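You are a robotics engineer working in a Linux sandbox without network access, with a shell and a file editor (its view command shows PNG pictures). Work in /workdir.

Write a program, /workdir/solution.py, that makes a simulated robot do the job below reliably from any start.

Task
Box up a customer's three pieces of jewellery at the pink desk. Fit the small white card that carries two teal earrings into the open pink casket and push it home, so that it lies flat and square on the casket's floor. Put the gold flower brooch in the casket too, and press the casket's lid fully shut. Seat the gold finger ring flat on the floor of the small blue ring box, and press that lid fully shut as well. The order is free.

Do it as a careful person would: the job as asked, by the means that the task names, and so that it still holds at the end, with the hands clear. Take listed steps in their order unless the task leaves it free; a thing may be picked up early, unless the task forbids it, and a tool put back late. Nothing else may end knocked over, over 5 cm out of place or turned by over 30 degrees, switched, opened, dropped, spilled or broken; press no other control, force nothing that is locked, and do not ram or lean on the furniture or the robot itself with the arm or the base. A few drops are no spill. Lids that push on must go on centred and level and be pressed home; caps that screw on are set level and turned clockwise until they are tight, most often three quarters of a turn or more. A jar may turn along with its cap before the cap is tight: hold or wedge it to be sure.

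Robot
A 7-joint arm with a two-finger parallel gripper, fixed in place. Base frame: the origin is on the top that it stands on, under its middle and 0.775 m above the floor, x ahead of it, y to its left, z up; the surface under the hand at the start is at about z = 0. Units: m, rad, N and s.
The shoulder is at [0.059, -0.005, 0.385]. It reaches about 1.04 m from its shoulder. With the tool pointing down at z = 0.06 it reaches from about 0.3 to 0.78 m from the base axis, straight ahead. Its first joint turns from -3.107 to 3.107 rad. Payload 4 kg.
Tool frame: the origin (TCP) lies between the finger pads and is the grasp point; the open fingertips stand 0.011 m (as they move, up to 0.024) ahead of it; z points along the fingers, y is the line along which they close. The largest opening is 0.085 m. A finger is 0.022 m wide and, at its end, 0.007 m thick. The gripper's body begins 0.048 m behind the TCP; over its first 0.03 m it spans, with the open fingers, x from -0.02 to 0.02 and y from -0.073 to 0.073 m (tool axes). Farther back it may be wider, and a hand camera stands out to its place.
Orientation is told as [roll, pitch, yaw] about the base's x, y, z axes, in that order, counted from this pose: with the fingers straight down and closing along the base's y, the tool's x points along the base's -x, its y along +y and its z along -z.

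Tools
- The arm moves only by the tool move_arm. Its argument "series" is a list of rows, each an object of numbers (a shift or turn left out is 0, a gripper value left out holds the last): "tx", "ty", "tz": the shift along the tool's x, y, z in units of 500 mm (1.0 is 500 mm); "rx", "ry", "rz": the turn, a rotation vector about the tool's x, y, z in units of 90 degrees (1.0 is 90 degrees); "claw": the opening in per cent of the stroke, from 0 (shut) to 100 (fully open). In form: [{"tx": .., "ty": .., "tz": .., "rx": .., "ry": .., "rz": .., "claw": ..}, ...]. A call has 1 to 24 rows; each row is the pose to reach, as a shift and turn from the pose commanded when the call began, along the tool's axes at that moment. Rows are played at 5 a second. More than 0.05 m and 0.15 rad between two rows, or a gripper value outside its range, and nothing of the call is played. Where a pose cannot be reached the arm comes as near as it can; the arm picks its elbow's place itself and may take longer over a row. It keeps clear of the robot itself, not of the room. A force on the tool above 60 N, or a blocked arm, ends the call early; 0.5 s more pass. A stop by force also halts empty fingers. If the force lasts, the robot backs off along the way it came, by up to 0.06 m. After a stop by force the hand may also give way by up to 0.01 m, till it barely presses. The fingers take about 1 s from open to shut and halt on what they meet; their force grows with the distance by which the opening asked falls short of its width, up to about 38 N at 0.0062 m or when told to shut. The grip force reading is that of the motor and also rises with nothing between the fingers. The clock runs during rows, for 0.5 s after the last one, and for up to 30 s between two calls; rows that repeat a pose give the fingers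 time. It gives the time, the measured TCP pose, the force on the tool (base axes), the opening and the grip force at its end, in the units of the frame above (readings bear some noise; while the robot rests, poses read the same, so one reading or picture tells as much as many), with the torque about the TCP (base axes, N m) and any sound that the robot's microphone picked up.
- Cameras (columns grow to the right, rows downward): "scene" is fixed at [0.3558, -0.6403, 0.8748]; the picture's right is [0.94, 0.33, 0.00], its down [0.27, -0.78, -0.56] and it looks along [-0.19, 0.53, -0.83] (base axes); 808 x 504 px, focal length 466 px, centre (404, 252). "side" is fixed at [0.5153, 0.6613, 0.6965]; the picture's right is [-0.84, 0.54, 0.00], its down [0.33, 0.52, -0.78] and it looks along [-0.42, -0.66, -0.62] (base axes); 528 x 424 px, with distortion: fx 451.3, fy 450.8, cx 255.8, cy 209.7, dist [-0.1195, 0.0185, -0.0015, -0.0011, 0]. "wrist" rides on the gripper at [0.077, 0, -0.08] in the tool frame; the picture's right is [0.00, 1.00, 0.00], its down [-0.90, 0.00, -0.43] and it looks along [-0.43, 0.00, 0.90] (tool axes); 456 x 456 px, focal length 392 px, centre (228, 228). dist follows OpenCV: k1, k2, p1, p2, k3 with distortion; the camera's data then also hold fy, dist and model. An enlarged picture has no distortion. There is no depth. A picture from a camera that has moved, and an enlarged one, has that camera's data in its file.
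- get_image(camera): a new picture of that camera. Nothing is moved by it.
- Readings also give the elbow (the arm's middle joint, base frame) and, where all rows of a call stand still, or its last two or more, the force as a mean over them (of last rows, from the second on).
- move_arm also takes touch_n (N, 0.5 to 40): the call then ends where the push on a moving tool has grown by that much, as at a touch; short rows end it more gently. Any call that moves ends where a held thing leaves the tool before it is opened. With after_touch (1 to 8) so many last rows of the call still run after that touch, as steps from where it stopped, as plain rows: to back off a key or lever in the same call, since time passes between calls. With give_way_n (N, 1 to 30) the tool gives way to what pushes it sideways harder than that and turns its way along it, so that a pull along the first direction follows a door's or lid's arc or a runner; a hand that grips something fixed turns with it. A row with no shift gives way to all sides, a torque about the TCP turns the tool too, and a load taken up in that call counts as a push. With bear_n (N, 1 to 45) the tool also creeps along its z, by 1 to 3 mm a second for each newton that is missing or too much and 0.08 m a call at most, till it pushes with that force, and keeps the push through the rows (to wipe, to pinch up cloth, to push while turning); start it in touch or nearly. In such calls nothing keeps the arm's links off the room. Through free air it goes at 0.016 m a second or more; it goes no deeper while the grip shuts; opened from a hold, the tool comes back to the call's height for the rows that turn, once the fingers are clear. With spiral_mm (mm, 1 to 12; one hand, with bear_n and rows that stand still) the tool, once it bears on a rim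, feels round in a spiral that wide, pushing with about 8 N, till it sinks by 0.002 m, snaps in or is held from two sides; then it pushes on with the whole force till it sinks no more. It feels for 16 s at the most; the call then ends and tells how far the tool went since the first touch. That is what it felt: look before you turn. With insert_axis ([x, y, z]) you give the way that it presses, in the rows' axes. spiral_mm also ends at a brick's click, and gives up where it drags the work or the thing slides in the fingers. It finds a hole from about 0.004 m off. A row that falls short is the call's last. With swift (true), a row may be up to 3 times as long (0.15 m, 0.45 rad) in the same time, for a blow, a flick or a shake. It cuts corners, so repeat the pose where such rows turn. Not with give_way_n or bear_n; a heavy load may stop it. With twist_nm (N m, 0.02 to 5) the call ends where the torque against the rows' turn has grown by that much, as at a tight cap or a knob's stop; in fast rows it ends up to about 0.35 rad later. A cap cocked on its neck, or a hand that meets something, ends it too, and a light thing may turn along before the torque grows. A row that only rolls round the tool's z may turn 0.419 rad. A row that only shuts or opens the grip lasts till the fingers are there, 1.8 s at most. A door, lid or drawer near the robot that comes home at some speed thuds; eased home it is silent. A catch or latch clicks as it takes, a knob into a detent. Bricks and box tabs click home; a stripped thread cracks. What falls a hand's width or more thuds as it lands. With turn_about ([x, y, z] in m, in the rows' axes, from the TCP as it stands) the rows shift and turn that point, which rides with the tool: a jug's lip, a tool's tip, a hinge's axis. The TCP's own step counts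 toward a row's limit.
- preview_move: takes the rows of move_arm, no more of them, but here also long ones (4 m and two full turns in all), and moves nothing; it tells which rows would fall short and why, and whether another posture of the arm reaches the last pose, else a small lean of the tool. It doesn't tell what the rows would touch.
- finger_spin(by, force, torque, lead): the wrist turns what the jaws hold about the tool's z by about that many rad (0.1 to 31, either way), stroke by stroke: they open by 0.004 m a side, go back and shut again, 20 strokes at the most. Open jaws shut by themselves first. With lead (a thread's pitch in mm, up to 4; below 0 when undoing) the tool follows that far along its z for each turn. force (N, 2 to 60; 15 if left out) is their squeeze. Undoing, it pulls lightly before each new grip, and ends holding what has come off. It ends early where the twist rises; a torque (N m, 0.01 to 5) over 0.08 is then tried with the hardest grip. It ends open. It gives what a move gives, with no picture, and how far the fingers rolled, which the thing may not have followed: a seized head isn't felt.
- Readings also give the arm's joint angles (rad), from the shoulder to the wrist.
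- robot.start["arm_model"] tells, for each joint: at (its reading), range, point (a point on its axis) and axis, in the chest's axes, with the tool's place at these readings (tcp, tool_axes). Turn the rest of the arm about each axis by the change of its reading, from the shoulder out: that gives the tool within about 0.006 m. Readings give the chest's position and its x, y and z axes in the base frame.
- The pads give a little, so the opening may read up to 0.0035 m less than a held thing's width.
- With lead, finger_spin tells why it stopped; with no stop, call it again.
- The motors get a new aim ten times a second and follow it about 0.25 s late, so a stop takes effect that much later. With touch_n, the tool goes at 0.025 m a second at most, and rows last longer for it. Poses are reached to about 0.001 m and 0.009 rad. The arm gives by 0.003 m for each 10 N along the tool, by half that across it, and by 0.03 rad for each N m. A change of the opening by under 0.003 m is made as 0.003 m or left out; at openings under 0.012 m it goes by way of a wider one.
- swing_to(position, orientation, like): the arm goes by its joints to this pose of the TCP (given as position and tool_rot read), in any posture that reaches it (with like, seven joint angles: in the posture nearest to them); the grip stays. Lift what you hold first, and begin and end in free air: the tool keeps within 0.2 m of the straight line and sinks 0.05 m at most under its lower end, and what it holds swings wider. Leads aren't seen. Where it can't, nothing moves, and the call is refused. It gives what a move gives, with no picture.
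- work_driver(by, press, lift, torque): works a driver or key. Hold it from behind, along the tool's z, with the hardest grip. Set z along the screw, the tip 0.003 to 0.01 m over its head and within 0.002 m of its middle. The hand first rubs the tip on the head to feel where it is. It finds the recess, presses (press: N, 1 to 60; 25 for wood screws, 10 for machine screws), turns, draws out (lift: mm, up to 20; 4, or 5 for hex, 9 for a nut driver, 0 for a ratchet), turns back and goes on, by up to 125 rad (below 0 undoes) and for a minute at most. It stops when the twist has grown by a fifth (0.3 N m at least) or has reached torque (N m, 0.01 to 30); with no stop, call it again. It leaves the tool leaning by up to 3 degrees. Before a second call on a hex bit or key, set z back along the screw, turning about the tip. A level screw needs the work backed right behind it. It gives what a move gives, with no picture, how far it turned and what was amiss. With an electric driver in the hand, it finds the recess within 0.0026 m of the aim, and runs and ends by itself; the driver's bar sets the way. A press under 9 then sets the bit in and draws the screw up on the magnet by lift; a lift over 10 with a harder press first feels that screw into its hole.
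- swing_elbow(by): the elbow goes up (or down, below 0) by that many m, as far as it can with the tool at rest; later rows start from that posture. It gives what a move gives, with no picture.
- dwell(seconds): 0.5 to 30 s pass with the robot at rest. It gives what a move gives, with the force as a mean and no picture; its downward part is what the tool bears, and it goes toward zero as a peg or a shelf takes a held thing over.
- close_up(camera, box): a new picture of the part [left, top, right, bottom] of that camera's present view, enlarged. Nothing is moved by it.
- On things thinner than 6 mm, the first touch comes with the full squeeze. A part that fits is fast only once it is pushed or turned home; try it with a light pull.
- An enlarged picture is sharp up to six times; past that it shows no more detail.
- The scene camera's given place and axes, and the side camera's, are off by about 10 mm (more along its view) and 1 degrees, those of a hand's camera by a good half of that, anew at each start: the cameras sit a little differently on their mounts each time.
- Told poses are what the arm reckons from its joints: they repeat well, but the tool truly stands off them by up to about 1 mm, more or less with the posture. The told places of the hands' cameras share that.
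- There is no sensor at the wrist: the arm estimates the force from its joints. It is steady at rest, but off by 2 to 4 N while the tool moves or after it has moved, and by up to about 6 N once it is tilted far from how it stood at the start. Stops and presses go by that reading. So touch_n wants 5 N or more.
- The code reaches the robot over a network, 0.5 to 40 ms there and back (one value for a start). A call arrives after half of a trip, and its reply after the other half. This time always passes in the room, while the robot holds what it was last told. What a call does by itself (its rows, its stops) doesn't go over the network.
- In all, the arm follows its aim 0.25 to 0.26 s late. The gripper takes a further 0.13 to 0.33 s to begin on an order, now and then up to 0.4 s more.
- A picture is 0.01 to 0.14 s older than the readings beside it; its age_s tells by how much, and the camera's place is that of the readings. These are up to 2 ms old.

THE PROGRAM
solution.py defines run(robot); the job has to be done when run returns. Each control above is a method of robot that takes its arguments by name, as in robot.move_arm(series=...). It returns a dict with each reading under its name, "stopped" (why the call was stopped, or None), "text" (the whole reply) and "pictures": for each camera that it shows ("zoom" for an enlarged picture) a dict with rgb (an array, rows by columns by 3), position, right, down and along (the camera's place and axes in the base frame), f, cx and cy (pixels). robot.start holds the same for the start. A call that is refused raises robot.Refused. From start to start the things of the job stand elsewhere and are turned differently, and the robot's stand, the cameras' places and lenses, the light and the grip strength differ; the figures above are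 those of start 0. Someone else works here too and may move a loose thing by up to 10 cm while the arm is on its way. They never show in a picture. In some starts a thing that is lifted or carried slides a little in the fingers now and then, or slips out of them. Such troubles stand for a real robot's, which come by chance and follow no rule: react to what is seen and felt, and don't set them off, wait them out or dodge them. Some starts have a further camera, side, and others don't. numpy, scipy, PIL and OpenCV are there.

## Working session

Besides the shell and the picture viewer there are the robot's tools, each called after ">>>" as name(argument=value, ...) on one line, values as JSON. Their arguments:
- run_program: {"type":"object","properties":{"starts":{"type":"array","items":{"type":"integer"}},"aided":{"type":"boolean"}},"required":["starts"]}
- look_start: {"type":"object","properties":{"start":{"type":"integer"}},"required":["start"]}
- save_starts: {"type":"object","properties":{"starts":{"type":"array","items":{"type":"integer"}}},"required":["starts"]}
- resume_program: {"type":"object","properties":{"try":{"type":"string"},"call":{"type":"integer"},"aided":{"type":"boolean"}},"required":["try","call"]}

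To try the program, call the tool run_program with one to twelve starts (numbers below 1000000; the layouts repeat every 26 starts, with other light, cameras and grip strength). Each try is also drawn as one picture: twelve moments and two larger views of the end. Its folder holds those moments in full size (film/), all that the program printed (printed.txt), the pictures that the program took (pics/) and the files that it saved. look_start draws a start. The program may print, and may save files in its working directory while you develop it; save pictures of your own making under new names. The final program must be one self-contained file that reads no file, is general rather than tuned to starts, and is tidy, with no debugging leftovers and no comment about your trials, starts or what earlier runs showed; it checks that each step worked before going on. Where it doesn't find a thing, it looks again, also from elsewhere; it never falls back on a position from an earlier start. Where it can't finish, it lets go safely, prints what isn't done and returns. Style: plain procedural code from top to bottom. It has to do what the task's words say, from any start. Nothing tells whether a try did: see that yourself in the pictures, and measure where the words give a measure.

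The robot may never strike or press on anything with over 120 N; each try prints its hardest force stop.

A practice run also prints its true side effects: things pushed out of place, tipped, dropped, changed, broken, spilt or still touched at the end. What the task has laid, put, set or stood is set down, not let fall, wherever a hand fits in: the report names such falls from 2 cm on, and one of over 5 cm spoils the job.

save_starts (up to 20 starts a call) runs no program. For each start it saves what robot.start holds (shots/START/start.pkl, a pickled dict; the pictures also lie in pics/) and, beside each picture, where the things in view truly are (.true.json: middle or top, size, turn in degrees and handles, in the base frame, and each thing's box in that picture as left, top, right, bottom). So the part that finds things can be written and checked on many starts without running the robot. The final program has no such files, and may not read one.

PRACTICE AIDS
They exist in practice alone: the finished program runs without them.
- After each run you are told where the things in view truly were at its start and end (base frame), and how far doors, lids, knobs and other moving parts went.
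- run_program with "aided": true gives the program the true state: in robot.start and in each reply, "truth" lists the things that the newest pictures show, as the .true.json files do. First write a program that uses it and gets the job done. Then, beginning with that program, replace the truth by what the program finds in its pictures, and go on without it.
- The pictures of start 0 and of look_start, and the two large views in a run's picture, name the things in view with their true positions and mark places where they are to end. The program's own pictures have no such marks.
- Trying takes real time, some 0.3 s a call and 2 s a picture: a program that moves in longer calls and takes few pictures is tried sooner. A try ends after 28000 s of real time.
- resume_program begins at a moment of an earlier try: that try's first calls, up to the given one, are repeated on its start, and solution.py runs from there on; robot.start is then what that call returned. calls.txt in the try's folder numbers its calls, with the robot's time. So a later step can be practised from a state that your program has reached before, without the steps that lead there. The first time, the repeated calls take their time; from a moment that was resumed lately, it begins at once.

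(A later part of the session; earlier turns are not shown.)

```bash
cd /workdir; wc -l src/*; cat src/a_head.py src/b_see.py
```

```text
  151 src/a_head.py
  195 src/b_see.py
  137 src/c_map.py
  195 src/d_move.py
  182 src/e_find.py
  289 src/f_job.py
   64 src/z_dev.py
 1213 total
"""Box up a ring, a brooch and an earring card, and shut the two boxes.

The wrist camera surveys the desk, is calibrated on the gripper's own fingers, and finds the
pieces, the boxes and the free space. Every grasp and every placing is then planned clear of the
surroundings, aimed with a fresh close look, made by touch and checked afterwards.

Lengths are in metres and angles in radians. A pose on the desk is (x, y, direction).
"""
from types import SimpleNamespace as Record

import cv2
import numpy as np
from scipy import ndimage
from scipy.optimize import least_squares
from scipy.spatial.transform import Rotation

# The robot and its stand.
ARM_AXIS = np.array([0.06, 0.0])
WRIST_BACK = 0.3095
WRIST_RADIUS = (0.247, 0.70)
MAX_AZIMUTH = np.radians(99)
MAX_TWIST = 2.7
STROKE = 0.085
PAD_HALF, PAD_THICK = 0.011, 0.0063
POLE = np.array([-0.066, 0.186])
STAND = [((0.010, 0.0555, 0.0875), (0.107, 0.175, 0.0175)),
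         ((0.0, 0.0, 0.035), (0.10, 0.10, 0.035)),
         ((*ARM_AXIS, 0.3), (0.046, 0.046, 0.2)),
         ((*POLE, 0.5), (0.028, 0.028, 0.4))]
LENS = np.array([0.077, 0.0, -0.0798])
LENS_AXES = np.array([[0.0, 1.0, 0.0], [-0.9029, 0.0, -0.4298], [-0.4298, 0.0, 0.9029]]).T
FINGERS_DOWN = np.diag([-1.0, 1.0, -1.0])
UP = np.array([0.0, 0.0, 1.0])
HOVER = 0.065

# The boxes: x points from the middle to the hinge; half is the outer half size.
WALL = 0.003
LID_OPEN = np.radians(100)
BOXES = {
    'ring box': Record(half=np.array([0.024, 0.024]), floor=0.012, rim=0.020, lid=0.018),
    'casket': Record(half=np.array([0.040, 0.0575]), floor=0.024, rim=0.040, lid=0.0215),
}

# The pieces: x runs along the card towards its lettering. The pads come down at the opening, close
# at the gap over the desk, take the piece at hold on its x and stand grip apart; push (N) sends it home.
PIECES = {
    'ring': Record(box='ring box', half=np.array([0.012, 0.012]), round=True,
                   opening=0.036, gap=0.0022, hold=0.0, grip=0.022, push=8),
    'brooch': Record(box='casket', half=np.array([0.020, 0.020]), round=True,
                     opening=0.054, gap=0.0012, hold=0.0, grip=0.038, push=0),
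    'card': Record(box='casket', half=np.array([0.0325, 0.025]), round=False,
                   opening=0.044, gap=0.0022, hold=-0.007, grip=0.030, push=15),
}
PITCHES = np.radians(np.arange(-35, 36, 5))
RELEASE = 0.004
PUSH_FACE = 0.008
CARD_SHIFT = 0.018
LID_PUSH = 18

# The map of what stands on the desk.
CELL, MAP_HALF, MAP_TOP = 0.004, 0.8, 0.24
MAP_SIZE = round(2 * MAP_HALF / CELL)
MAP_RADII = CELL * np.arange(6)


class Trouble(Exception):
    """A step did not go as it should have."""


# ---------------------------------------------------------------------------------- geometry

def wrap(angle):
    return (angle + np.pi) % (2 * np.pi) - np.pi


def ramp(value, low, high):
    return np.clip((value - low) / (high - low), 0, 1)


def turn(axis, angle):
    """Rotation matrices about one axis, for one angle or an array of them."""
    angle = np.asarray(angle, float)
    vectors = angle.reshape(-1, 1) * np.eye(3)['xyz'.index(axis)]
    return Rotation.from_rotvec(vectors).as_matrix().reshape(angle.shape + (3, 3))


def placed(points, pose):
    """Points of a thing in the base frame, for one pose or an array of poses."""
    pose = np.asarray(pose)
    return points @ turn('z', -pose[..., 2]) + (pose * [1, 1, 0])[..., None, :]


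def lattice(*axes):
    return np.stack(np.meshgrid(*axes, indexing='ij'), -1).reshape(-1, len(axes))


def circle(radius, z, count=16, first=0.0, last=2 * np.pi):
    angles = np.linspace(first, last, count, endpoint=False)
    return np.c_[radius * np.cos(angles), radius * np.sin(angles), np.full(count, z)]


def side(half, z, index, count=8):
    """Points along one side of a level rectangle: 0 is the +x side, then anticlockwise."""
    along = np.linspace(-0.8, 0.8, count)
    x, y = [(1, along), (along, 1), (-1, along), (along, -1)][index]
    return np.stack(np.broadcast_arrays(x * half[0], y * half[1], z), -1)


def fingertip(opening):
    """How far the fingertips stand ahead of the TCP at this opening."""
    return np.sqrt(0.0575 ** 2 - (0.037 - (0.0853 - opening) / 2) ** 2) - 0.033


def lid_frame(box, angle):
    """The hinge and the lid's axes in the frame of its box; the shut lid lies along -x."""
    return np.array([box.half[0], 0, box.rim + 0.001]), turn('y', angle)


def box_solids(name, pose, lid_angle):
    """The walls and the lid of a box, each as (centre, axes, half size)."""
    box = BOXES[name]
    (x, y), z = box.half, box.rim / 2
    hinge, lid_axes = lid_frame(box, lid_angle)
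    parts = [((sign * (x - WALL / 2), 0, z), np.eye(3), (WALL / 2, y, z)) for sign in (-1, 1)]
    parts += [((0, sign * (y - WALL / 2), z), np.eye(3), (x, WALL / 2, z)) for sign in (-1, 1)]
    parts.append((hinge + lid_axes @ [-x, 0, box.lid / 2], lid_axes, (x + 0.001, y, box.lid / 2)))
    return [(placed(np.array([centre]), pose)[0], turn('z', pose[2]) @ axes, np.array(half))
            for centre, axes, half in parts]


def solids(job, without=None):
    """The stand and the boxes that have been found."""
    found = [(np.array(centre), np.eye(3), np.array(half)) for centre, half in STAND]
    for name in BOXES:
        if name in job.poses and name != without:
            found += box_solids(name, job.poses[name], job.lids[name])
    return found


def hidden(points, eye, blocks):
    """Whether one of the blocks stands between the eye and each point."""
    covered = np.zeros(np.broadcast(points, eye).shape[:-1], bool)
    for centre, axes, half in blocks:
        start = (eye - centre) @ axes
        way = (points - eye) @ axes + 1e-12
        near, far = (-half - start) / way, (half - start) / way
        enter, leave = np.minimum(near, far).max(-1), np.maximum(near, far).min(-1)
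        covered = covered | ((enter < leave) & (leave > 0) & (enter < 0.99))
    return covered


# ------------------------------------------------------------------------------------ seeing

def make_view(picture, blocks):
    """A picture with its camera's data and with how much each pixel is of each colour."""
    rgb = np.asarray(picture['rgb'], np.float32)
    logs = np.log(cv2.GaussianBlur(rgb, (0, 0), 0.7) + 6)
    red, blue = logs[..., 0] - logs[..., 1], logs[..., 2] - logs[..., 1]
    colours = {
        'gold': ramp(-blue, 0.05, 0.45) * ramp(red, -0.1, 0.05),
        'teal': ramp(-red, 0.1, 0.5) * ramp(blue, 0.35, 0.15),
        'blue': ramp(blue, 0.1, 0.3) * ramp(red, 0.1, -0.1),
        'pale': ramp(abs(red), 0.35, 0.2) * ramp(abs(blue + 0.05), 0.45, 0.25),
        'pink': ramp(red, 0.2, 0.4) * ramp(blue, -0.2, -0.05),
        'wine': ramp(red, 0.45, 0.65) * ramp(blue, -0.1, 0.0),
        'light': logs[..., 1],
        'warm': -blue,
        'brass': -blue - 0.5 * logs[..., 1],
    }
    return Record(rgb=rgb, blocks=blocks, peaks={}, colours=colours, shades=np.dstack([logs[..., 1], red, blue]),
                  eye=np.array(picture['position']), focal=picture['f'],
                  axes=np.array([picture['right'], picture['down'], picture['along']]).T,
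                  centre=np.array([picture['cx'], picture['cy']]) - 0.5)


def project(view, points):
    local = (points - view.eye) @ view.axes
    return local[..., :2] / np.maximum(local[..., 2:], 1e-3) * view.focal + view.centre


def in_picture(view, points, border=2):
    pixels = project(view, points)
    return ((pixels > border) & (pixels < np.array(view.rgb.shape[1::-1]) - 1 - border)).all(-1)


def sample(image, pixels):
    pixels = pixels.astype(np.float32)
    return cv2.remap(image, pixels[..., 0], pixels[..., 1], cv2.INTER_LINEAR)


def from_above(view, image, corner, cell, size, z):
    """The image laid on the level z, as a square array indexed by x and y from the corner."""
    plane = np.array([[0, cell, corner[0]], [cell, 0, corner[1]], [0, 0, z]])
    plane[:, 2] -= view.eye
    camera = np.array([[view.focal, 0, view.centre[0]], [0, view.focal, view.centre[1]], [0, 0, 1]])
    warp = camera @ view.axes.T @ plane
    laid = cv2.warpPerspective(image, warp, (size, size), flags=cv2.INTER_LINEAR | cv2.WARP_INVERSE_MAP)
    steps = np.arange(size, dtype=np.float32)
    return laid * (warp[2, 0] * steps + warp[2, 1] * steps[:, None] + warp[2, 2] > 0)


def calibrate(views, opening):
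    """The wrist camera's shift and turn on its mount, from the fingers' outline on the desk."""
    redness = np.max([view.rgb[..., 0] - view.rgb[..., 1] for view in views], 0)
    desk = cv2.GaussianBlur(redness, (0, 0), 0.7) > 0.55 * np.median(redness)
    distance = ndimage.distance_transform_edt(desk) - ndimage.distance_transform_edt(~desk)
    distance = cv2.GaussianBlur(distance - 0.5 * np.sign(distance), (0, 0), 1.0)
    inner, tip = opening / 2, fingertip(opening)
    outline = np.vstack([
        lattice([PAD_HALF], inner + np.linspace(0.001, 0.005, 6), [tip - 0.0039]),
        lattice(np.linspace(-0.004, 0.004, 6), [inner], [tip]),
        lattice([-PAD_HALF], [inner], tip - np.linspace(0.007, 0.022, 8)),
        lattice([PAD_HALF], [inner + PAD_THICK], tip - np.linspace(0.0045, 0.0065, 2))])
    outline = np.vstack([outline, outline * [1, -1, 1]])

    def misfit(fix):
        lens = Record(eye=LENS + fix[:3], axes=Rotation.from_rotvec(fix[3:]).as_matrix() @ LENS_AXES,
                      focal=views[0].focal, centre=views[0].centre)
        off = ndimage.map_coordinates(distance, project(lens, outline).T[::-1], order=1, mode='nearest')
        return np.r_[off / 1.5, fix[:3] @ LENS_AXES / [0.004, 0.004, 0.008], fix[3:] / 0.006]

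    fix = np.zeros(6)
    for scale in (10, 3, 1):
        fix = least_squares(misfit, fix, loss='soft_l1', f_scale=scale, x_scale=0.001).x
    return fix


def correct(view, fix):
    """Move a wrist view's camera to where the calibration puts it."""
    tool = view.axes @ LENS_AXES.T
    view.eye = view.eye + tool @ fix[:3]
    view.axes = tool @ Rotation.from_rotvec(fix[3:]).as_matrix() @ LENS_AXES
    return view


def marks(name):
    """What a thing looks like: tests, each a colour, a constant and weighted sets of points.

    A test comes to about 1 on the thing and to 0 or less elsewhere.
    """
    arcs = [(k * np.pi / 3, (k + 1) * np.pi / 3) for k in range(6)]
    if name == 'ring':
        band, hole, outside = (circle(radius, 0.004) for radius in (0.0095, 0.003, 0.014))
        return [('brass', 0, (2.6, circle(0.0095, 0.004, 4, *arc)), (-1.3, circle(0.014, 0.004, 4, *arc)),
                 (-1.3, circle(0.004, 0.004, 4, *arc))) for arc in arcs] \
            + [('warm', 0, (6, band), (-6, outside)), ('warm', 1.2, (6, outside), (-6, hole)),
               ('light', 1.1, (2.5, outside), (-2.5, hole)), ('gold', 1.2, (-1.5, outside))]
    if name == 'brooch':
        return [('gold', 0, (1.1, circle(0.0165, 0.005, 6, *arc)), (-1.1, circle(0.023, 0.005, 6, *arc))) for arc in arcs] \
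            + [('gold', 0, (1.2, circle(0.010, 0.007)))]
    if name == 'card':
        drops = [lattice(np.linspace(-0.013, 0.001, 5), [y], [0.005]) for y in (-0.0107, 0.0107)]
        studs = lattice([0.0105], [-0.0107, 0.0107], [0.003])
        return [('teal', 0, (1.1, drop), (-1.1, drop + [0, y, 0])) for drop in drops for y in (-0.009, 0.009)] \
            + [('gold', 0, (1.7, studs), (-1.7, studs - [0.03, 0, 0]))] \
            + [('pale', 0, (1.0, side(PIECES[name].half - 0.004, 0.001, k))) for k in range(4)]
    box = BOXES[name]
    hinge, lid_axes = lid_frame(box, LID_OPEN)
    clasp = hinge + lattice([-2 * box.half[0] - 0.002], [-0.004, 0, 0.004], [0.003]) @ lid_axes.T
    beside = np.vstack([clasp + [0, y, 0] for y in (-0.018, 0.018)])
    tests = [('gold', 0, (2.0, clasp), (-2.0, beside))]
    for k in (1, 2, 3):
        rim = side(box.half - WALL / 2, box.rim, k)
        if name == 'ring box':
            tests.append(('blue', 0, (1.3, rim), (-1.3, side(box.half + 0.012, box.rim, k))))
        else:
            within = side(box.half - 3 * WALL, box.rim, k)
            tests += [('light', 0, (1.6, rim), (-1.6, within)), ('wine', 0, (1.1, side(box.half - 6 * WALL, box.rim, k)))]
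    if name == 'ring box':
        tests += [('pale', 0, (1.0, lattice([-0.013, -0.004], [-0.013, 0, 0.013], [box.floor]))), ('blue', 0, (1.2, beside))]
    return tests


def scan(view, name, centre, reach, base=0.0, cell=0.002):
    """The poses within reach of the centre that best fit a thing's marks, as (score, pose), best first."""
    tests = marks(name)
    border = int(0.075 / cell)
    count = 2 * int(reach / cell) + 1
    corner = np.asarray(centre[:2]) - cell * (count // 2 + border)
    blur = max(0.3, 0.4 * cell * view.focal / (view.eye[2] - base))
    layers = {}

    def mean(colour, points, direction):
        key = colour, points[0, 2]
        if key not in layers:
            image = cv2.GaussianBlur(view.colours[colour], (0, 0), blur)
            layers[key] = from_above(view, image, corner, cell, count + 2 * border, base + key[1])
        shifts = np.round(placed(points, (0, 0, direction))[:, :2] / cell).astype(int) + border
        return sum(layers[key][i:i + count, j:j + count] for i, j in shifts) / len(shifts)

    scores, directions = np.zeros((2, count, count))
    is_round = name in PIECES and PIECES[name].round
    for direction in [0.0] if is_round else np.radians(np.arange(0, 360, 5)):
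        total = 0
        for colour, constant, *terms in tests:
            value = constant + sum(weight * mean(colour, points, direction) for weight, points in terms)
            total = total + 1 / np.maximum(value, 0.03)
        directions[len(tests) / total > scores] = direction
        scores = np.maximum(scores, len(tests) / total)
    whole = from_above(view, np.ones_like(view.colours['pale']), corner + cell * border, cell, count, base)
    scores *= ndimage.minimum_filter(whole, int(0.03 / cell), mode='nearest') > 0.9
    peaks = []
    for _ in range(3):
        index = np.unravel_index(scores.argmax(), scores.shape)
        peaks.append((scores[index], np.r_[corner + cell * (border + np.array(index)), directions[index]]))
        cv2.circle(scores, (int(index[1]), int(index[0])), int(0.03 / cell), 0, -1)
    return peaks


def outline(name):
    """Points on a thing's level edges and the outward direction at each."""
    if name == 'card':
        rectangles = [(PIECES[name].half, 0.001)]
    else:
        box = BOXES[name]
        rectangles = [(box.half, box.rim), (box.half - WALL, box.rim), (box.half - WALL, box.floor)]
    points = [side(half, z, k, 14) for half, z in rectangles for k in range(4)]
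    normals = [np.tile(circle(1, 0, 4)[k], (14, 1)) for _ in rectangles for k in range(4)]
    return np.vstack(points), np.vstack(normals)


def fit_edges(view, name, pose, blocks, base=0.0, spread=(0.002, 0.002, 0.04)):
    """Settle a pose on the edges that can be seen; also gives how crisp they are (0 to 1)."""
    points, normals = outline(name)
    points = points + [0, 0, base]
    seen = np.ones(len(points), bool)
    for shift in (-0.0005, 0.0005):
        where = placed(points + [0, 0, 0.0008] + shift * normals, pose)
        seen &= in_picture(view, where, 12) & ~hidden(where, view.eye, blocks)
    if seen.sum() < 14:
        return pose, 0.0
    points, normals = points[seen], normals[seen]
    pixel = (view.eye[2] - base) / view.focal
    random = np.random.default_rng(0)
    cover = np.diag(np.square(spread))
    for gap in np.geomspace(0.0014, max(0.0004, pixel), 10):
        shades = cv2.GaussianBlur(view.shades, (0, 0), 0.6 * gap / pixel)
        trials = random.multivariate_normal(pose, cover, 500)
        inner, outer = [sample(shades, project(view, placed(points + shift * normals, trials)))
                        for shift in (-gap, gap)]
        crisp = np.tanh(np.linalg.norm(inner - outer, axis=-1) / 0.4).mean(1)
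        best = trials[np.argsort(-crisp)[:30]]
        pose, cover = best.mean(0), 0.75 * np.cov(best.T) + 0.25 * cover
    return pose, crisp.max()
```

```bash
cd /workdir; cat src/c_map.py src/d_move.py
```

```text
# -------------------------------------------------------------------------------- free space

def desk_tint(view):
    """The desk's brightness, redness and blueness in a view that shows much of it."""
    bright = (view.colours['pink'] > 0.9) & (view.rgb[..., 0] > 110) & (view.rgb[..., 0] < 245)
    return np.median(view.shades[bright], 0)


def bare_desk(job, view):
    """The pixels that show smooth pink desk, rather than clutter, a box or the robot."""
    light, red, blue = (cv2.GaussianBlur(view.shades, (0, 0), 0.8) - job.tint).transpose(2, 0, 1)
    grain = cv2.blur(abs(view.shades[..., 0] - cv2.GaussianBlur(view.shades[..., 0], (0, 0), 2)), (5, 5))
    rich = red > np.where(view.rgb[..., 0] > 248, -0.3, -0.13)
    bare = rich & (red < 0.25) & (abs(blue + 0.02) < 0.1) & (light > -1.5) & (grain < 0.04)
    rows, columns = bare.shape
    pixels = lattice(np.arange(1.5, rows, 4), np.arange(1.5, columns, 4))[:, ::-1]
    rays = np.c_[(pixels - view.centre) / view.focal, np.ones(len(pixels))] @ view.axes.T
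    ground = view.eye - rays * view.eye[2] / np.minimum(rays[:, 2:], -0.2)
    covered = hidden(ground, view.eye, solids(job) + view.blocks) | (rays[:, 2] > -0.2)
    covered = cv2.dilate(covered.reshape(-1, len(np.arange(1.5, columns, 4))).astype(np.uint8), None)
    bare &= cv2.resize(covered, (columns, rows)) == 0
    return cv2.morphologyEx(bare.astype(np.float32), cv2.MORPH_OPEN, np.ones((5, 5), np.uint8))


def carve(job, view):
    """Lower the map wherever this view looks through to the bare desk."""
    bare = bare_desk(job, view)
    for z in np.arange(0, min(MAP_TOP, view.eye[2] - 0.05), 0.006):
        through = from_above(view, bare, (-MAP_HALF, -MAP_HALF), CELL, MAP_SIZE, z) > 0.9
        job.carved[through & (job.carved > z)] = z


def recarve(job):
    job.carved = np.full((MAP_SIZE, MAP_SIZE), MAP_TOP, np.float32)
    for view in job.views:
        carve(job, view)


def cells_of(points):
    index = np.clip(np.round((points[..., :2] + MAP_HALF) / CELL).astype(int), 0, MAP_SIZE - 1)
    return index[..., 0], index[..., 1]


def bare_share(job, centre, radius):
    """How much of a circle on the desk has been seen bare."""
    return np.mean(job.carved[cells_of(circle(radius, 0, 24)[:, :2] + centre[:2])] == 0)


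def update_heights(job):
    """The desk's extent, and the clutter's greatest height within each of MAP_RADII of each cell."""
    bare = cv2.morphologyEx((job.carved == 0).astype(np.uint8), cv2.MORPH_OPEN, np.ones((4, 4), np.uint8))
    parts = ndimage.label(bare)[0]
    largest = parts == np.bincount(parts[parts > 0]).argmax()
    corners = cv2.boxPoints(cv2.minAreaRect(cv2.findNonZero(largest.astype(np.uint8))))
    job.desk = cv2.fillConvexPoly(np.zeros_like(bare), corners.round().astype(np.int32), 1) > 0
    heights = job.carved * job.desk
    known = [((*STAND[0][0][:2], 0), np.add(STAND[0][1][:2], 0.008))]
    for name, pose in job.poses.items():
        if name in BOXES:
            behind = 0.4 * BOXES[name].half[0] + BOXES[name].lid
            middle = placed(np.array([[behind / 2, 0, 0]]), pose)[0]
            known.append(((*middle[:2], pose[2]), BOXES[name].half + [behind / 2 + 0.008, 0.008]))
        else:
            known.append((pose, PIECES[name].half + 0.008))
    for pose, (x, y) in known:
        corners = placed(np.array([[x, y, 0], [-x, y, 0], [-x, -y, 0], [x, -y, 0]]), pose)
        cv2.fillConvexPoly(heights, np.stack(cells_of(corners)[::-1], -1).astype(np.int32), 0)
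    heights = cv2.morphologyEx(heights, cv2.MORPH_OPEN, np.ones((3, 3), np.uint8))
    job.heights = [cv2.dilate(heights, cv2.getStructuringElement(cv2.MORPH_ELLIPSE, (2 * k + 1, 2 * k + 1)))
                   for k in range(len(MAP_RADII))]


def held_corners(held):
    """Points round the piece in the fingers, in the tool frame."""
    piece = PIECES[held.name]
    rim = circle(piece.half[0], 0, 12) if piece.round else lattice(*[[-1, 0, 1]] * 2, [0]) * [*piece.half, 0]
    level = placed(rim, (0, 0, held.turned)) + held.offset
    return level @ attitude(0, held.pitch, 0)


def hand_shape(opening, held=None):
    """Points on the outside of the hand in the tool frame, each followed by the margin it wants."""
    inner, tip = opening / 2, fingertip(opening)
    knuckle = np.array([0.061, -0.0635]) + opening / STROKE * np.array([0.007, -0.0235])
    finger = np.array([[PAD_HALF, inner, tip, 0.003],
                       [PAD_HALF, inner + PAD_THICK, tip, 0.003],
                       [PAD_HALF, inner + PAD_THICK, tip - 0.0062, 0.003],
                       [0.0075, inner + 0.0135, tip - 0.0062, 0.003],
                       [0.0075, inner + 0.0135, tip - 0.034, 0.004],
                       [0.0135, inner + 0.031, tip - 0.048, 0.008],
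                       [0.0135, *knuckle, 0.010],
                       [0.0195, 0.0375, -0.1, 0.010]])
    profile = np.vstack([finger[:3], *[np.linspace(a, b, 3, endpoint=False) for a, b in zip(finger[3:], finger[4:])],
                         np.linspace(finger[2], [PAD_HALF, inner + PAD_THICK, tip - 0.0375, 0.004], 4)[1:],
                         np.linspace([0.0195, inner + 0.007, tip - 0.04, 0.006], [0.0195, 0.013, -0.078, 0.01], 3)])
    parts = [profile * [x, y, 1, 1] for x in (-1, 0, 1) for y in (-1, 1)]
    bulky = [circle(0.0375, z, 12) for z in (-0.078, -0.105, -0.13)]
    bulky += [circle(0.046, z, 12) for z in (-0.155, -0.19, -0.23, -0.27)]
    bulky.append(LENS + lattice([-0.021, 0, 0.021], [-0.021, 0, 0.021], [-0.025, 0.005]) @ LENS_AXES.T)
    bulky.append(lattice([0.08], [-0.045, 0, 0.045], [-0.15, -0.2]))
    parts += [np.c_[points, np.full(len(points), 0.012)] for points in bulky]
    if held:
        corners = held_corners(held)
        parts.append(np.c_[corners, np.full(len(corners), 0.003)])
    return np.vstack(parts)


def hand_blocks(job):
    """What the fingers and the piece in them hide from the wrist camera, as (centre, axes, half size)."""
    inner, tip = job.opening / 2, fingertip(job.opening)
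    finger = [((0, inner + 0.0032, tip - 0.019), (0.0115, 0.004, 0.0195)),
              ((0, inner + 0.008, tip - 0.025), (0.008, 0.007, 0.0195)),
              ((0, inner + 0.018, tip - 0.058), (0.02, 0.018, 0.022))]
    blocks = [(job.tcp + job.tool @ np.multiply(centre, [1, sign, 1]), job.tool, np.array(half))
              for centre, half in finger for sign in (-1, 1)]
    if job.held:
        base, pose = held_pose(job)
        half = np.r_[PIECES[job.held.name].half + 0.003, 0.0003]
        blocks.append((np.r_[pose[:2], base], turn('z', pose[2]), half))
    return blocks


def crowding(job, tcps, tools, shape, room=0.0, without=None):
    """How far the hand intrudes on its margins at each pose: 0 is clear, 1 is touching."""
    points = (tcps[..., None, :] + shape[:, :3] @ np.swapaxes(tools, -1, -2)).astype(np.float32)
    cells = cells_of(points)
    gap = np.full(points.shape[:-1], 1.0)
    for radius, heights in zip(MAP_RADII, job.heights):
        top = heights[cells]
        gap = np.minimum(gap, np.where(top > 0, np.hypot(radius, np.maximum(points[..., 2] - top, 0)), 1))
    for centre, axes, half in solids(job, without):
        beyond = abs((points - centre) @ axes) - half
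        gap = np.minimum(gap, np.linalg.norm(np.maximum(beyond, 0), axis=-1) + np.minimum(beyond.max(-1), 0))
    intrusion = np.maximum(1 - gap / (shape[:, 3] + room), 0) ** 2
    return intrusion.max(-1) + 5 * intrusion.mean(-1)


# ------------------------------------------------------------------------------------ moving

def attitude(heading, pitch, roll):
    """Tool axes with the camera towards the heading; a positive pitch lifts the camera's side."""
    return turn('z', np.add(heading, np.pi)) @ FINGERS_DOWN @ turn('y', pitch) @ turn('x', roll)


def angle_between(tools, other):
    return np.arccos(np.clip(((tools * other).sum((-1, -2)) - 1) / 2, -1, 1))


def posture(tcps, tools):
    """Tool poses as the arm takes them: the wrist's radius and azimuth, height, twist and lean."""
    wrist = tcps[..., :2] - WRIST_BACK * tools[..., :2, 2] - ARM_AXIS
    azimuth = np.arctan2(wrist[..., 1], wrist[..., 0])
    local = turn('z', -azimuth) @ tools
    x, z = local[..., 0], local[..., 2]
    level = x + x[..., 2:] / (1 - z[..., 2:]) * (z - UP)
    twist = np.arctan2(level[..., 1], level[..., 0])
    return np.stack([np.linalg.norm(wrist, axis=-1), azimuth, tcps[..., 2], twist, z[..., 0], z[..., 1]], -1)


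def tool_poses(postures):
    radius, azimuth, height, twist, outward, across = postures.T
    z = np.c_[outward, across, -np.sqrt(1 - outward ** 2 - across ** 2)]
    level = np.c_[np.cos(twist), np.sin(twist), 0 * twist]
    x = level - (level * z).sum(1, keepdims=True) / (1 - z[:, 2:]) * (z - UP)
    tools = turn('z', azimuth) @ np.stack([x, np.cross(z, x), z], -1)
    wrist = ARM_AXIS + radius[:, None] * np.c_[np.cos(azimuth), np.sin(azimuth)]
    return np.c_[wrist + WRIST_BACK * tools[:, :2, 2], height], tools


def lowest(tools, opening):
    """How far the lowest corner of the pads lies under the TCP."""
    corners = lattice([-PAD_HALF, PAD_HALF], np.array([-1, 1]) * (opening / 2 + PAD_THICK), [fingertip(opening)])
    return -(tools[..., 2, :] @ corners.T).min(-1)


def held_pose(job):
    """The height and the pose of the piece in the fingers, as far as they are known."""
    level = job.tool @ attitude(0, job.held.pitch, 0).T
    middle = job.tcp + level @ job.held.offset
    return middle[2], np.r_[middle[:2], np.arctan2(level[1, 0], level[0, 0]) + job.held.turned]


def note(job, reply):
    """Keep the robot's newest readings."""
    job.tcp = np.array(reply['position'], float)
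    job.tool = Rotation.from_euler('xyz', reply['tool_rot']).as_matrix() @ FINGERS_DOWN
    job.opening = min(max(reply['gripper_width'], 0.0), STROKE)
    job.roll_joint = reply['joint angles'][6]
    return reply.get('stopped')


def still_held(job):
    """Give up the hold if the fingers have closed past the piece."""
    if job.held and job.opening < PIECES[job.held.name].grip - 0.008:
        name = job.held.name
        job.last_seen[name] = 0.0, held_pose(job)[1]
        job.held = None
        raise Trouble(f'the {name} slipped out of the fingers')


def play(job, tcps, tools, **options):
    """Move through these poses; gives the reason if the move was stopped on the way."""
    for first in range(0, len(tcps), 24):
        shifts = (tcps[first:first + 24] - job.tcp) @ job.tool / 0.5
        turns = Rotation.from_matrix(job.tool.T @ tools[first:first + 24]).as_rotvec() / (np.pi / 2)
        rows = [dict(zip(('tx', 'ty', 'tz', 'rx', 'ry', 'rz'), row)) for row in np.c_[shifts, turns].tolist()]
        try:
            stopped = note(job, job.robot.move_arm(series=rows, **options))
        except job.robot.Refused as refusal:
            raise Trouble(f'a move was refused: {refusal}')
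        if stopped and job.held:
            note(job, job.robot.dwell(seconds=0.6))
        still_held(job)
        if stopped:
            return stopped
    return None


def straight(job, tcp, tool, step=0.02, **options):
    swing = Rotation.from_matrix(job.tool.T @ tool).as_rotvec()
    count = int(max(np.linalg.norm(tcp - job.tcp) / step, np.linalg.norm(swing) / 0.08)) + 1
    shares = np.linspace(0, 1, count + 1)[1:, None]
    return play(job, job.tcp + shares * (tcp - job.tcp),
                job.tool @ Rotation.from_rotvec(shares * swing).as_matrix(), **options)


def feel(job, tcp, tool, step=0.001, force=6):
    """Go straight towards a pose; tells whether something firm was met on the way."""
    while straight(job, tcp, tool, step, touch_n=force):
        stop = job.tcp
        if np.linalg.norm(tcp - stop) < 0.0015:
            return False
        probe = stop + (tcp - stop) * min(1, 0.005 / np.linalg.norm(tcp - stop))
        if straight(job, probe, tool, 0.001, touch_n=force) and np.linalg.norm(job.tcp - stop) < 0.0015:
            return True
    return False


def set_fingers(job, opening):
    if abs(opening - job.opening) > 0.002:
        note(job, job.robot.move_arm(series=[{'claw': 100 * min(opening / STROKE, 1)}]))


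def glide(start, end, step):
    """Poses between two postures, no farther apart than the step."""
    tcps, tools = tool_poses(np.linspace(start, end, 9))
    longest = max(np.linalg.norm(np.diff(tcps, axis=0), axis=1).max(), angle_between(tools[1:], tools[:-1]).max() / 3.3)
    return tool_poses(np.linspace(start, end, int(8 * longest / step) + 2)[1:])


def drawn_back(tcp, tool, height):
    """The posture reached by drawing the tool back along its axis to this height."""
    result = posture(tcp + tool[:, 2] * max(height - tcp[2], 0) / tool[2, 2], tool)
    result[0] = max(result[0], WRIST_RADIUS[0])
    return result


def travel(job, tcp, tool):
    """Go up, across and down to a pose; a piece is carried as low as the way allows."""
    start, end = posture(job.tcp, job.tool), posture(tcp, tool)
    winding = job.roll_joint + wrap(start[3] - job.roll_joint) - start[3]
    start[3] += winding
    low = min(job.tcp[2], tcp[2])
    if not job.held:
        low = min(0.22, low + 0.8 * max(np.linalg.norm(tcp - job.tcp) + 0.1 * abs(end[3] - start[3]) - 0.02, 0))
    shape = hand_shape(job.opening, job.held)
    ways = []
    for height in np.arange(low, max(low, MAP_TOP) + 0.05, 0.015):
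        rise, fall = drawn_back(job.tcp, job.tool, height), drawn_back(tcp, tool, height)
        rise[3] = start[3] + wrap(rise[3] - start[3])
        crowded = crowding(job, *glide(rise, fall, 0.015), shape, room=0.01).max()
        ways.append((crowded + 2 * height, [start, rise, fall, end]))
        if crowded == 0:
            break
    way = min(ways, key=lambda option: option[0])[1]
    for first, last in zip(way, way[1:]):
        if abs(last - first).max() > 0.004:
            careful = job.held or last[2] < min(first[2] - 0.004, 0.2)
            stopped = play(job, *glide(first, last, 0.016 if careful else 0.036))
            if stopped:
                raise Trouble(f'the arm was stopped: {stopped}')
    for _ in range(3):
        off = np.linalg.norm(tcp - job.tcp) + 0.1 * angle_between(tool, job.tool)
        if off < 0.0025:
            return
        if off > 0.04 or straight(job, tcp, tool):
            break
    if off > 0.005:
        raise Trouble('the arm could not reach its pose')


def choose(job, tools, routes, costs, shape, without=None):
    """The option that is within reach, clear of its surroundings and cheapest: (cost, index)."""
    radius, azimuth, _, twist = np.moveaxis(posture(routes, tools[:, None])[..., :4], -1, 0)
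    reachable = (radius >= WRIST_RADIUS[0]) & (radius < WRIST_RADIUS[1]) \
        & (azimuth < MAX_AZIMUTH) & (abs(twist) < MAX_TWIST)
    costs = costs + 0.3 * ramp(abs(twist[:, 0]), 2.0, MAX_TWIST) + 0.05 * angle_between(tools, job.tool)
    for tool in job.tried:
        costs = costs + ramp(angle_between(tools, tool), 0.5, 0.0)
    order = np.argsort(costs)
    order = order[reachable.all(1)[order] & np.isfinite(costs[order])]
    best = np.inf, None
    for first in range(0, len(order), 16):
        batch = order[first:first + 16]
        if costs[batch[0]] >= best[0]:
            break
        stations = np.concatenate([routes[batch], (routes[batch, 1:] + routes[batch, :-1]) / 2], 1)
        totals = costs[batch] + 6 * crowding(job, stations, tools[batch, None], shape, without=without).max(1)
        if totals.min() < best[0]:
            best = totals.min(), batch[totals.argmin()]
    return best


def line_up(job, options, opening, look, without=None):
    """Go to the start of the best route and look again there, until the route holds good."""
    for _ in range(4):
        tools, routes, costs = options()
        index = choose(job, tools, routes, costs, hand_shape(opening, job.held), without)[1]
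        if index is None:
            raise Trouble('no way of holding the hand is within reach')
        job.chosen = tools[index]
        travel(job, routes[index, 0], tools[index])
        if not job.held:
            set_fingers(job, opening)
        look()
        tool, route = (values[index] for values in options()[:2])
        if np.linalg.norm(route[0] - job.tcp) < 0.006 and angle_between(tool, job.tool) < 0.1:
            straight(job, route[0], tool)
            return route, tool
    raise Trouble('things did not stay where they were seen')
```

```bash
cd /workdir; cat src/e_find.py; cat src/z_dev.py; cat build.sh
```

```text
# ----------------------------------------------------------------------------------- finding

def wide_view(job):
    picture = job.robot.get_image(camera='wrist')['pictures']['wrist']
    return correct(make_view(picture, hand_blocks(job)), job.fix)


def keep_view(job):
    """Take a whole picture, keep it for searching and add it to the map."""
    job.views.append(wide_view(job))
    carve(job, job.views[-1])


def close_view(job, points):
    """An enlarged picture of the part of the wrist camera's view that holds these points."""
    first = job.views[0]
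    lens = Record(eye=job.tcp + job.tool @ LENS, axes=job.tool @ LENS_AXES, focal=first.focal, centre=first.centre)
    pixels = project(correct(lens, job.fix), points)
    limit = min(first.rgb.shape[:2])
    size = int(np.clip(np.ptp(pixels, axis=0).max(), limit / 5, limit))
    left, top = np.clip((pixels.min(0) + pixels.max(0) - size) / 2, 0, limit - size).astype(int).tolist()
    picture = job.robot.close_up(camera='wrist', box=[left, top, left + size, top + size])['pictures']['zoom']
    return correct(make_view(picture, hand_blocks(job)), job.fix)


def survey(job):
    """Look over the desk, ring by ring round the arm, for as far as the desk goes."""
    start = posture(job.tcp, job.tool)
    start[2] = max(start[2], 0.33)
    straight(job, *(values[0] for values in tool_poses(start[None])))
    set_fingers(job, 0.07)
    spots = [(np.array([radius, azimuth, height, 0, np.sin(pitch), 0]),
              ARM_AXIS + seen * np.array([np.cos(azimuth), np.sin(azimuth)]))
             for radius, height, pitch, seen in ((0.25, 0.31, 0.26, 0.28), (0.33, 0.34, 0.44, 0.50))
             for azimuth in MAX_AZIMUTH - 0.02 - np.radians(np.arange(0, 260, 32))]
    near = list(range(len(spots) // 2))
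    while near:
        index = min(near, key=lambda k: abs(spots[k][0] - posture(job.tcp, job.tool))[[0, 1, 0]].sum())
        travel(job, *(values[0] for values in tool_poses(spots.pop(index)[0][None])))
        job.views.append(wide_view(job))
        job.tint = np.median([desk_tint(view) for view in job.views], 0)
        carve(job, job.views[-1])
        near = [k for k, (_, seen) in enumerate(spots) if bare_share(job, seen, 0.06) > 0.15]
    job.fix = calibrate(job.views, job.opening)
    for view in job.views:
        correct(view, job.fix)
    recarve(job)
    update_heights(job)


def look_at(job, target, distance, aim):
    """Bring the camera as nearly over a point as it can be, with the point aim off the tool's axis."""
    heading, pitch, roll = lattice(np.radians(np.arange(0, 360, 15)), aim + np.radians([-30, -20, -10, 0, 10, 20]),
                                   np.radians([-25, -12, 0, 12, 25])).T
    tools = attitude(heading, pitch, roll)
    rays = tools @ [-np.sin(aim), 0, np.cos(aim)]
    eyes = target - distance * rays
    blocked = hidden(target + 0.03 * UP, eyes, solids(job)[:len(STAND)])
    costs = 8 * (1 + rays[:, 2]) + 0.5 * roll ** 2 + 3 * blocked
    for eye in job.looked_from:
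        costs += ramp(np.linalg.norm(eyes - eye, axis=1), 0.1, 0.0)
    tcps = eyes - tools @ LENS
    index = choose(job, tools, tcps[:, None], costs, hand_shape(job.opening, job.held))[1]
    if index is None:
        return False
    travel(job, tcps[index], tools[index])
    job.looked_from.append(eyes[index])
    keep_view(job)
    return True


def extent(name, pose, base, slack):
    """Points that bound a thing and the slack round it."""
    if name in PIECES:
        return circle(max(PIECES[name].half) * 1.3 + slack, base, 8) + [*pose[:2], 0]
    box = BOXES[name]
    reach = max(box.half) + slack
    return np.vstack([circle(1.3 * reach, 0, 8), circle(reach, box.rim + 2 * box.half[0], 8)]) + [*pose[:2], 0]


def confirm(job, name, pose, base, slack=0.02):
    """Look closely for a thing near a pose from where the camera is, and note where it lies."""
    view = close_view(job, extent(name, pose, base, slack))
    is_round = name in PIECES and PIECES[name].round
    score, pose = scan(view, name, pose, slack, base, 0.0004 if is_round else 0.001)[0]
    if score < 0.7:
        return False
    if name == 'card':
        pose = fit_edges(view, name, pose, view.blocks + solids(job), base)[0]
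    elif name in BOXES:
        pose = fit_edges(view, name, pose, view.blocks + box_solids(name, pose, LID_OPEN))[0]
    job.poses[name] = pose
    job.last_seen[name] = base, pose
    update_heights(job)
    return True


def sightings(job, name):
    """Where the kept views may show a thing, on the desk or in an open box: (score, base, pose)."""
    found = []
    for view in job.views:
        if name not in view.peaks:
            ahead = view.axes[:, 2] / min(view.axes[2, 2], -0.5)
            peaks = scan(view, name, view.eye - ahead * view.eye[2], 0.7 * view.eye[2])
            view.peaks[name] = [(score, 0.0, pose) for score, pose in peaks]
            for box in BOXES:
                if name in PIECES and box in job.poses and job.lids[box] > 0:
                    score, pose = scan(view, name, job.poses[box], max(BOXES[box].half), BOXES[box].floor)[0]
                    if inside(job, box, pose):
                        view.peaks[name].append((score + 0.2, BOXES[box].floor, pose))
        found += view.peaks[name]
    radius = 1.3 * max((BOXES.get(name) or PIECES[name]).half) + 0.015
    return [(score * (1 if base else ramp(bare_share(job, pose, radius), 0.0, 0.4)), base, pose)
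            for score, base, pose in found if job.desk[cells_of(pose)]]


def inside(job, box, pose, margin=0.0):
    local = (pose[:2] - job.poses[box][:2]) @ turn('z', job.poses[box][2])[:2, :2]
    return (abs(local) < BOXES[box].half - WALL - margin).all()


def find(job, name):
    """Find a thing: try where it was last, then its likeliest sightings, then look from elsewhere."""
    job.poses.pop(name, None)
    job.veiled.discard(name)
    job.looked_from = []
    last = job.last_seen.get(name)
    origin = last[1][:2] if last else job.tcp[:2]
    places = [place for place in lattice(*[np.arange(-0.7, 0.71, 0.14)] * 2)
              if job.desk[cells_of(place)] and np.linalg.norm(place - ARM_AXIS) < 0.62]
    places.sort(key=lambda place: np.linalg.norm(place - origin))
    places = [pose[:2] for box, pose in job.poses.items() if box in BOXES and not last] + places
    rejected = []
    for _ in range(40):
        leads = [(2.0, *last)] if last and not rejected else sightings(job, name)
        leads = [lead for lead in leads if lead[0] > 0.35 and sum(
            np.linalg.norm(lead[2][:2] - spot) < 0.015 for spot in rejected) < (2 if lead[0] > 0.7 else 1)]
        if leads:
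            _, base, pose = max(leads, key=lambda lead: lead[0])
            distance, aim = (0.40, 0.14) if job.held else (0.33, 0.26)
            if look_at(job, np.r_[pose[:2], base], distance, aim) and confirm(job, name, pose, base):
                return
            rejected.append(pose[:2])
        elif places:
            look_at(job, np.r_[places.pop(0), 0], 0.33, 0.3)
        else:
            break
    raise Trouble(f'the {name} was not found')


def refresh_piece(job, name):
    """Measure a piece again from where the camera is; if it can't be seen there, find it."""
    base, pose = job.last_seen[name]
    if not confirm(job, name, pose, base) and name not in job.veiled:
        keep_view(job)
        find(job, name)
        if np.linalg.norm(job.poses[name][:2] - pose[:2]) < 0.005:
            job.veiled.add(name)


def refresh_box(job, name):
    """Measure a box again from where the camera is; if it isn't there any more, find it."""
    pose = job.poses[name]
    view = close_view(job, placed(outline(name)[0] * [1.3, 1.3, 1], pose))
    fitted, crisp = fit_edges(view, name, pose, view.blocks + solids(job))
    if crisp > 0.55 and np.linalg.norm(fitted[:2] - pose[:2]) < 0.005:
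        job.poses[name] = fitted
        job.last_seen[name] = 0.0, fitted
    else:
        find(job, name)


def refresh_held_card(job):
    """Measure how the card sits in the fingers."""
    base, pose = held_pose(job)
    view = wide_view(job)
    fitted, crisp = fit_edges(view, 'card', pose, view.blocks[:-1], base, (0.003, 0.003, 0.08))
    if crisp > 0.5:
        job.held.offset[:2] += (fitted - pose)[:2] @ turn('z', pose[2] - job.held.turned)[:2, :2]
        job.held.turned += fitted[2] - pose[2]




# ======================= dev logging =======================
import pickle, time as _time
np.set_printoptions(precision=4, suppress=True, linewidth=200)
_D = Record(n=0, truth={}, t=0, calls=0, job=None, t0=_time.time(), log=open('log.txt', 'w'))
_N = {'ring': 'finger ring', 'brooch': 'flower brooch', 'card': 'drop earring card', 'casket': 'pink trinket casket', 'ring box': 'blue ring box'}
def _log(*a):
    print('%3d %5.1f' % (_D.calls, _D.t), *a, file=_D.log, flush=True)
_print = print
def print(*a, **k):
    if 'file' in k: return _print(*a, **k)
    _print('[%d]' % _D.calls, *a); _log('PRINT', *a)
def _true(name):
    t = _D.truth.get(_N[name])
    if t: 
        c = t.get('centre', t.get('top')); return np.array([c[0], c[1], np.radians(t['yaw'] + 90)]), c[2], t.get('tilt')
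def _err(name, pose):
    t = _true(name)
    return '' if t is None or pose is None else 'err %s z%.3f' % (np.r_[(pose - t[0])[:2] * 1000, np.degrees(wrap(pose[2] - t[0][2]))].round(1), t[1])
class _Robot:
    def __init__(self, r): self.r = r; self.start = r.start; self.Refused = r.Refused
    def __getattr__(self, k):
        def f(**kw):
            rep = getattr(self.r, k)(**kw); _D.calls += 1; _D.t = rep.get('time', _D.t)
            for t in rep.get('truth') or []: _D.truth[t['name']] = t
            if k in ('get_image', 'close_up'):
                j = _D.job; pic = dict(list(rep['pictures'].values())[0])
                pickle.dump(dict(pic=pic, kind=k, truth=rep.get('truth'), **{a: getattr(j, a, None) for a in ('fix', 'tcp', 'tool', 'opening', 'poses', 'lids', 'last_seen', 'tint')}, held=j.held and vars(j.held), blocks=hand_blocks(j)), open('v%03d.pkl' % _D.calls, 'wb'))
            else:
                _log('   ', k[:4], len(kw.get('series', [])), {a: b for a, b in kw.items() if a != 'series'} or '', np.array(rep['position']), 'w', rep['gripper_width'], 'F', np.array(rep['ft_force']).round(1), 'q', np.array(rep['joint angles']).round(2), (rep['stopped'] or '')[:70], rep.get('sound', ''))
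            return rep
        return f
def _wrap(name, after):
    f = globals()[name]
    def g(*a, **k):
        r = f(*a, **k); after(r, *a, **k); return r
    g.__name__ = name; globals()[name] = g
def _enter(name):
    f = globals()[name]
    def g(job, *a, **k):
        _D.job = job; _log('>>', name, *[x for x in a if isinstance(x, str)]); return f(job, *a, **k)
    g.__name__ = name; globals()[name] = g
def _scan(r, view, name, centre, reach, base=0.0, cell=0.002):
    if cell < 0.002: _log('  scan', name, 'score %.2f' % r[0][0], r[0][1], _err(name, r[0][1]))
_wrap('scan', _scan)
_wrap('fit_edges', lambda r, view, name, pose, *a, **k: _log('  edges', name, 'crisp %.2f' % r[1], 'moved', np.r_[(r[0] - pose)[:2] * 1000, np.degrees(r[0][2] - pose[2])].round(1), _err(name, r[0])))
_wrap('calibrate', lambda r, *a: _log('  fix', r))
def _choose(r, job, tools, routes, costs, shape, without=None):
    import sys
    if sys._getframe(2).f_code.co_name == 'pick': return
    if r[1] is None: return _log('  choose none')
    T = tools[r[1]]; q = posture(routes[r[1], -1], T)
    _log('  choose %.2f own %.2f' % (r[0], costs[r[1]]), 'crowd', crowding(job, routes[r[1]], T[None], shape, without=without).round(2), 'head %.0f pitch %.0f roll %.0f' % tuple(np.degrees([np.arctan2(T[1, 1], T[0, 1]) + np.pi / 2, np.arctan2(T[2, 0], -T[2, 2]), np.arcsin(-T[2, 1])])), 'r %.3f az %.0f tw %.0f' % (q[0], np.degrees(q[1]), np.degrees(q[3])))
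_wrap('choose', _choose)
for _n in ('survey', 'find', 'pick', 'place', 'lies_well', 'nudge_brooch', 'shut', 'back_off', 'put_back', 'withdraw'): _enter(_n)
_run = run
def run(robot):
    for t in robot.start.get('truth') or []: _D.truth[t['name']] = t
    try: _run(_Robot(robot))
    finally:
        j = _D.job
        pickle.dump({a: getattr(j, a, None) for a in ('carved', 'desk', 'heights', 'poses', 'last_seen', 'fix', 'tint')}, open('map.pkl', 'wb'))
        _log('real %.0fs' % (_time.time() - _D.t0))
#!/bin/bash
cd /workdir; cat src/[a-f]_*.py > core.py
if [ "$1" = dev ]; then cat core.py src/z_dev.py $2 > solution.py; else cp core.py solution.py; fi
python3 -c "import solution"
```

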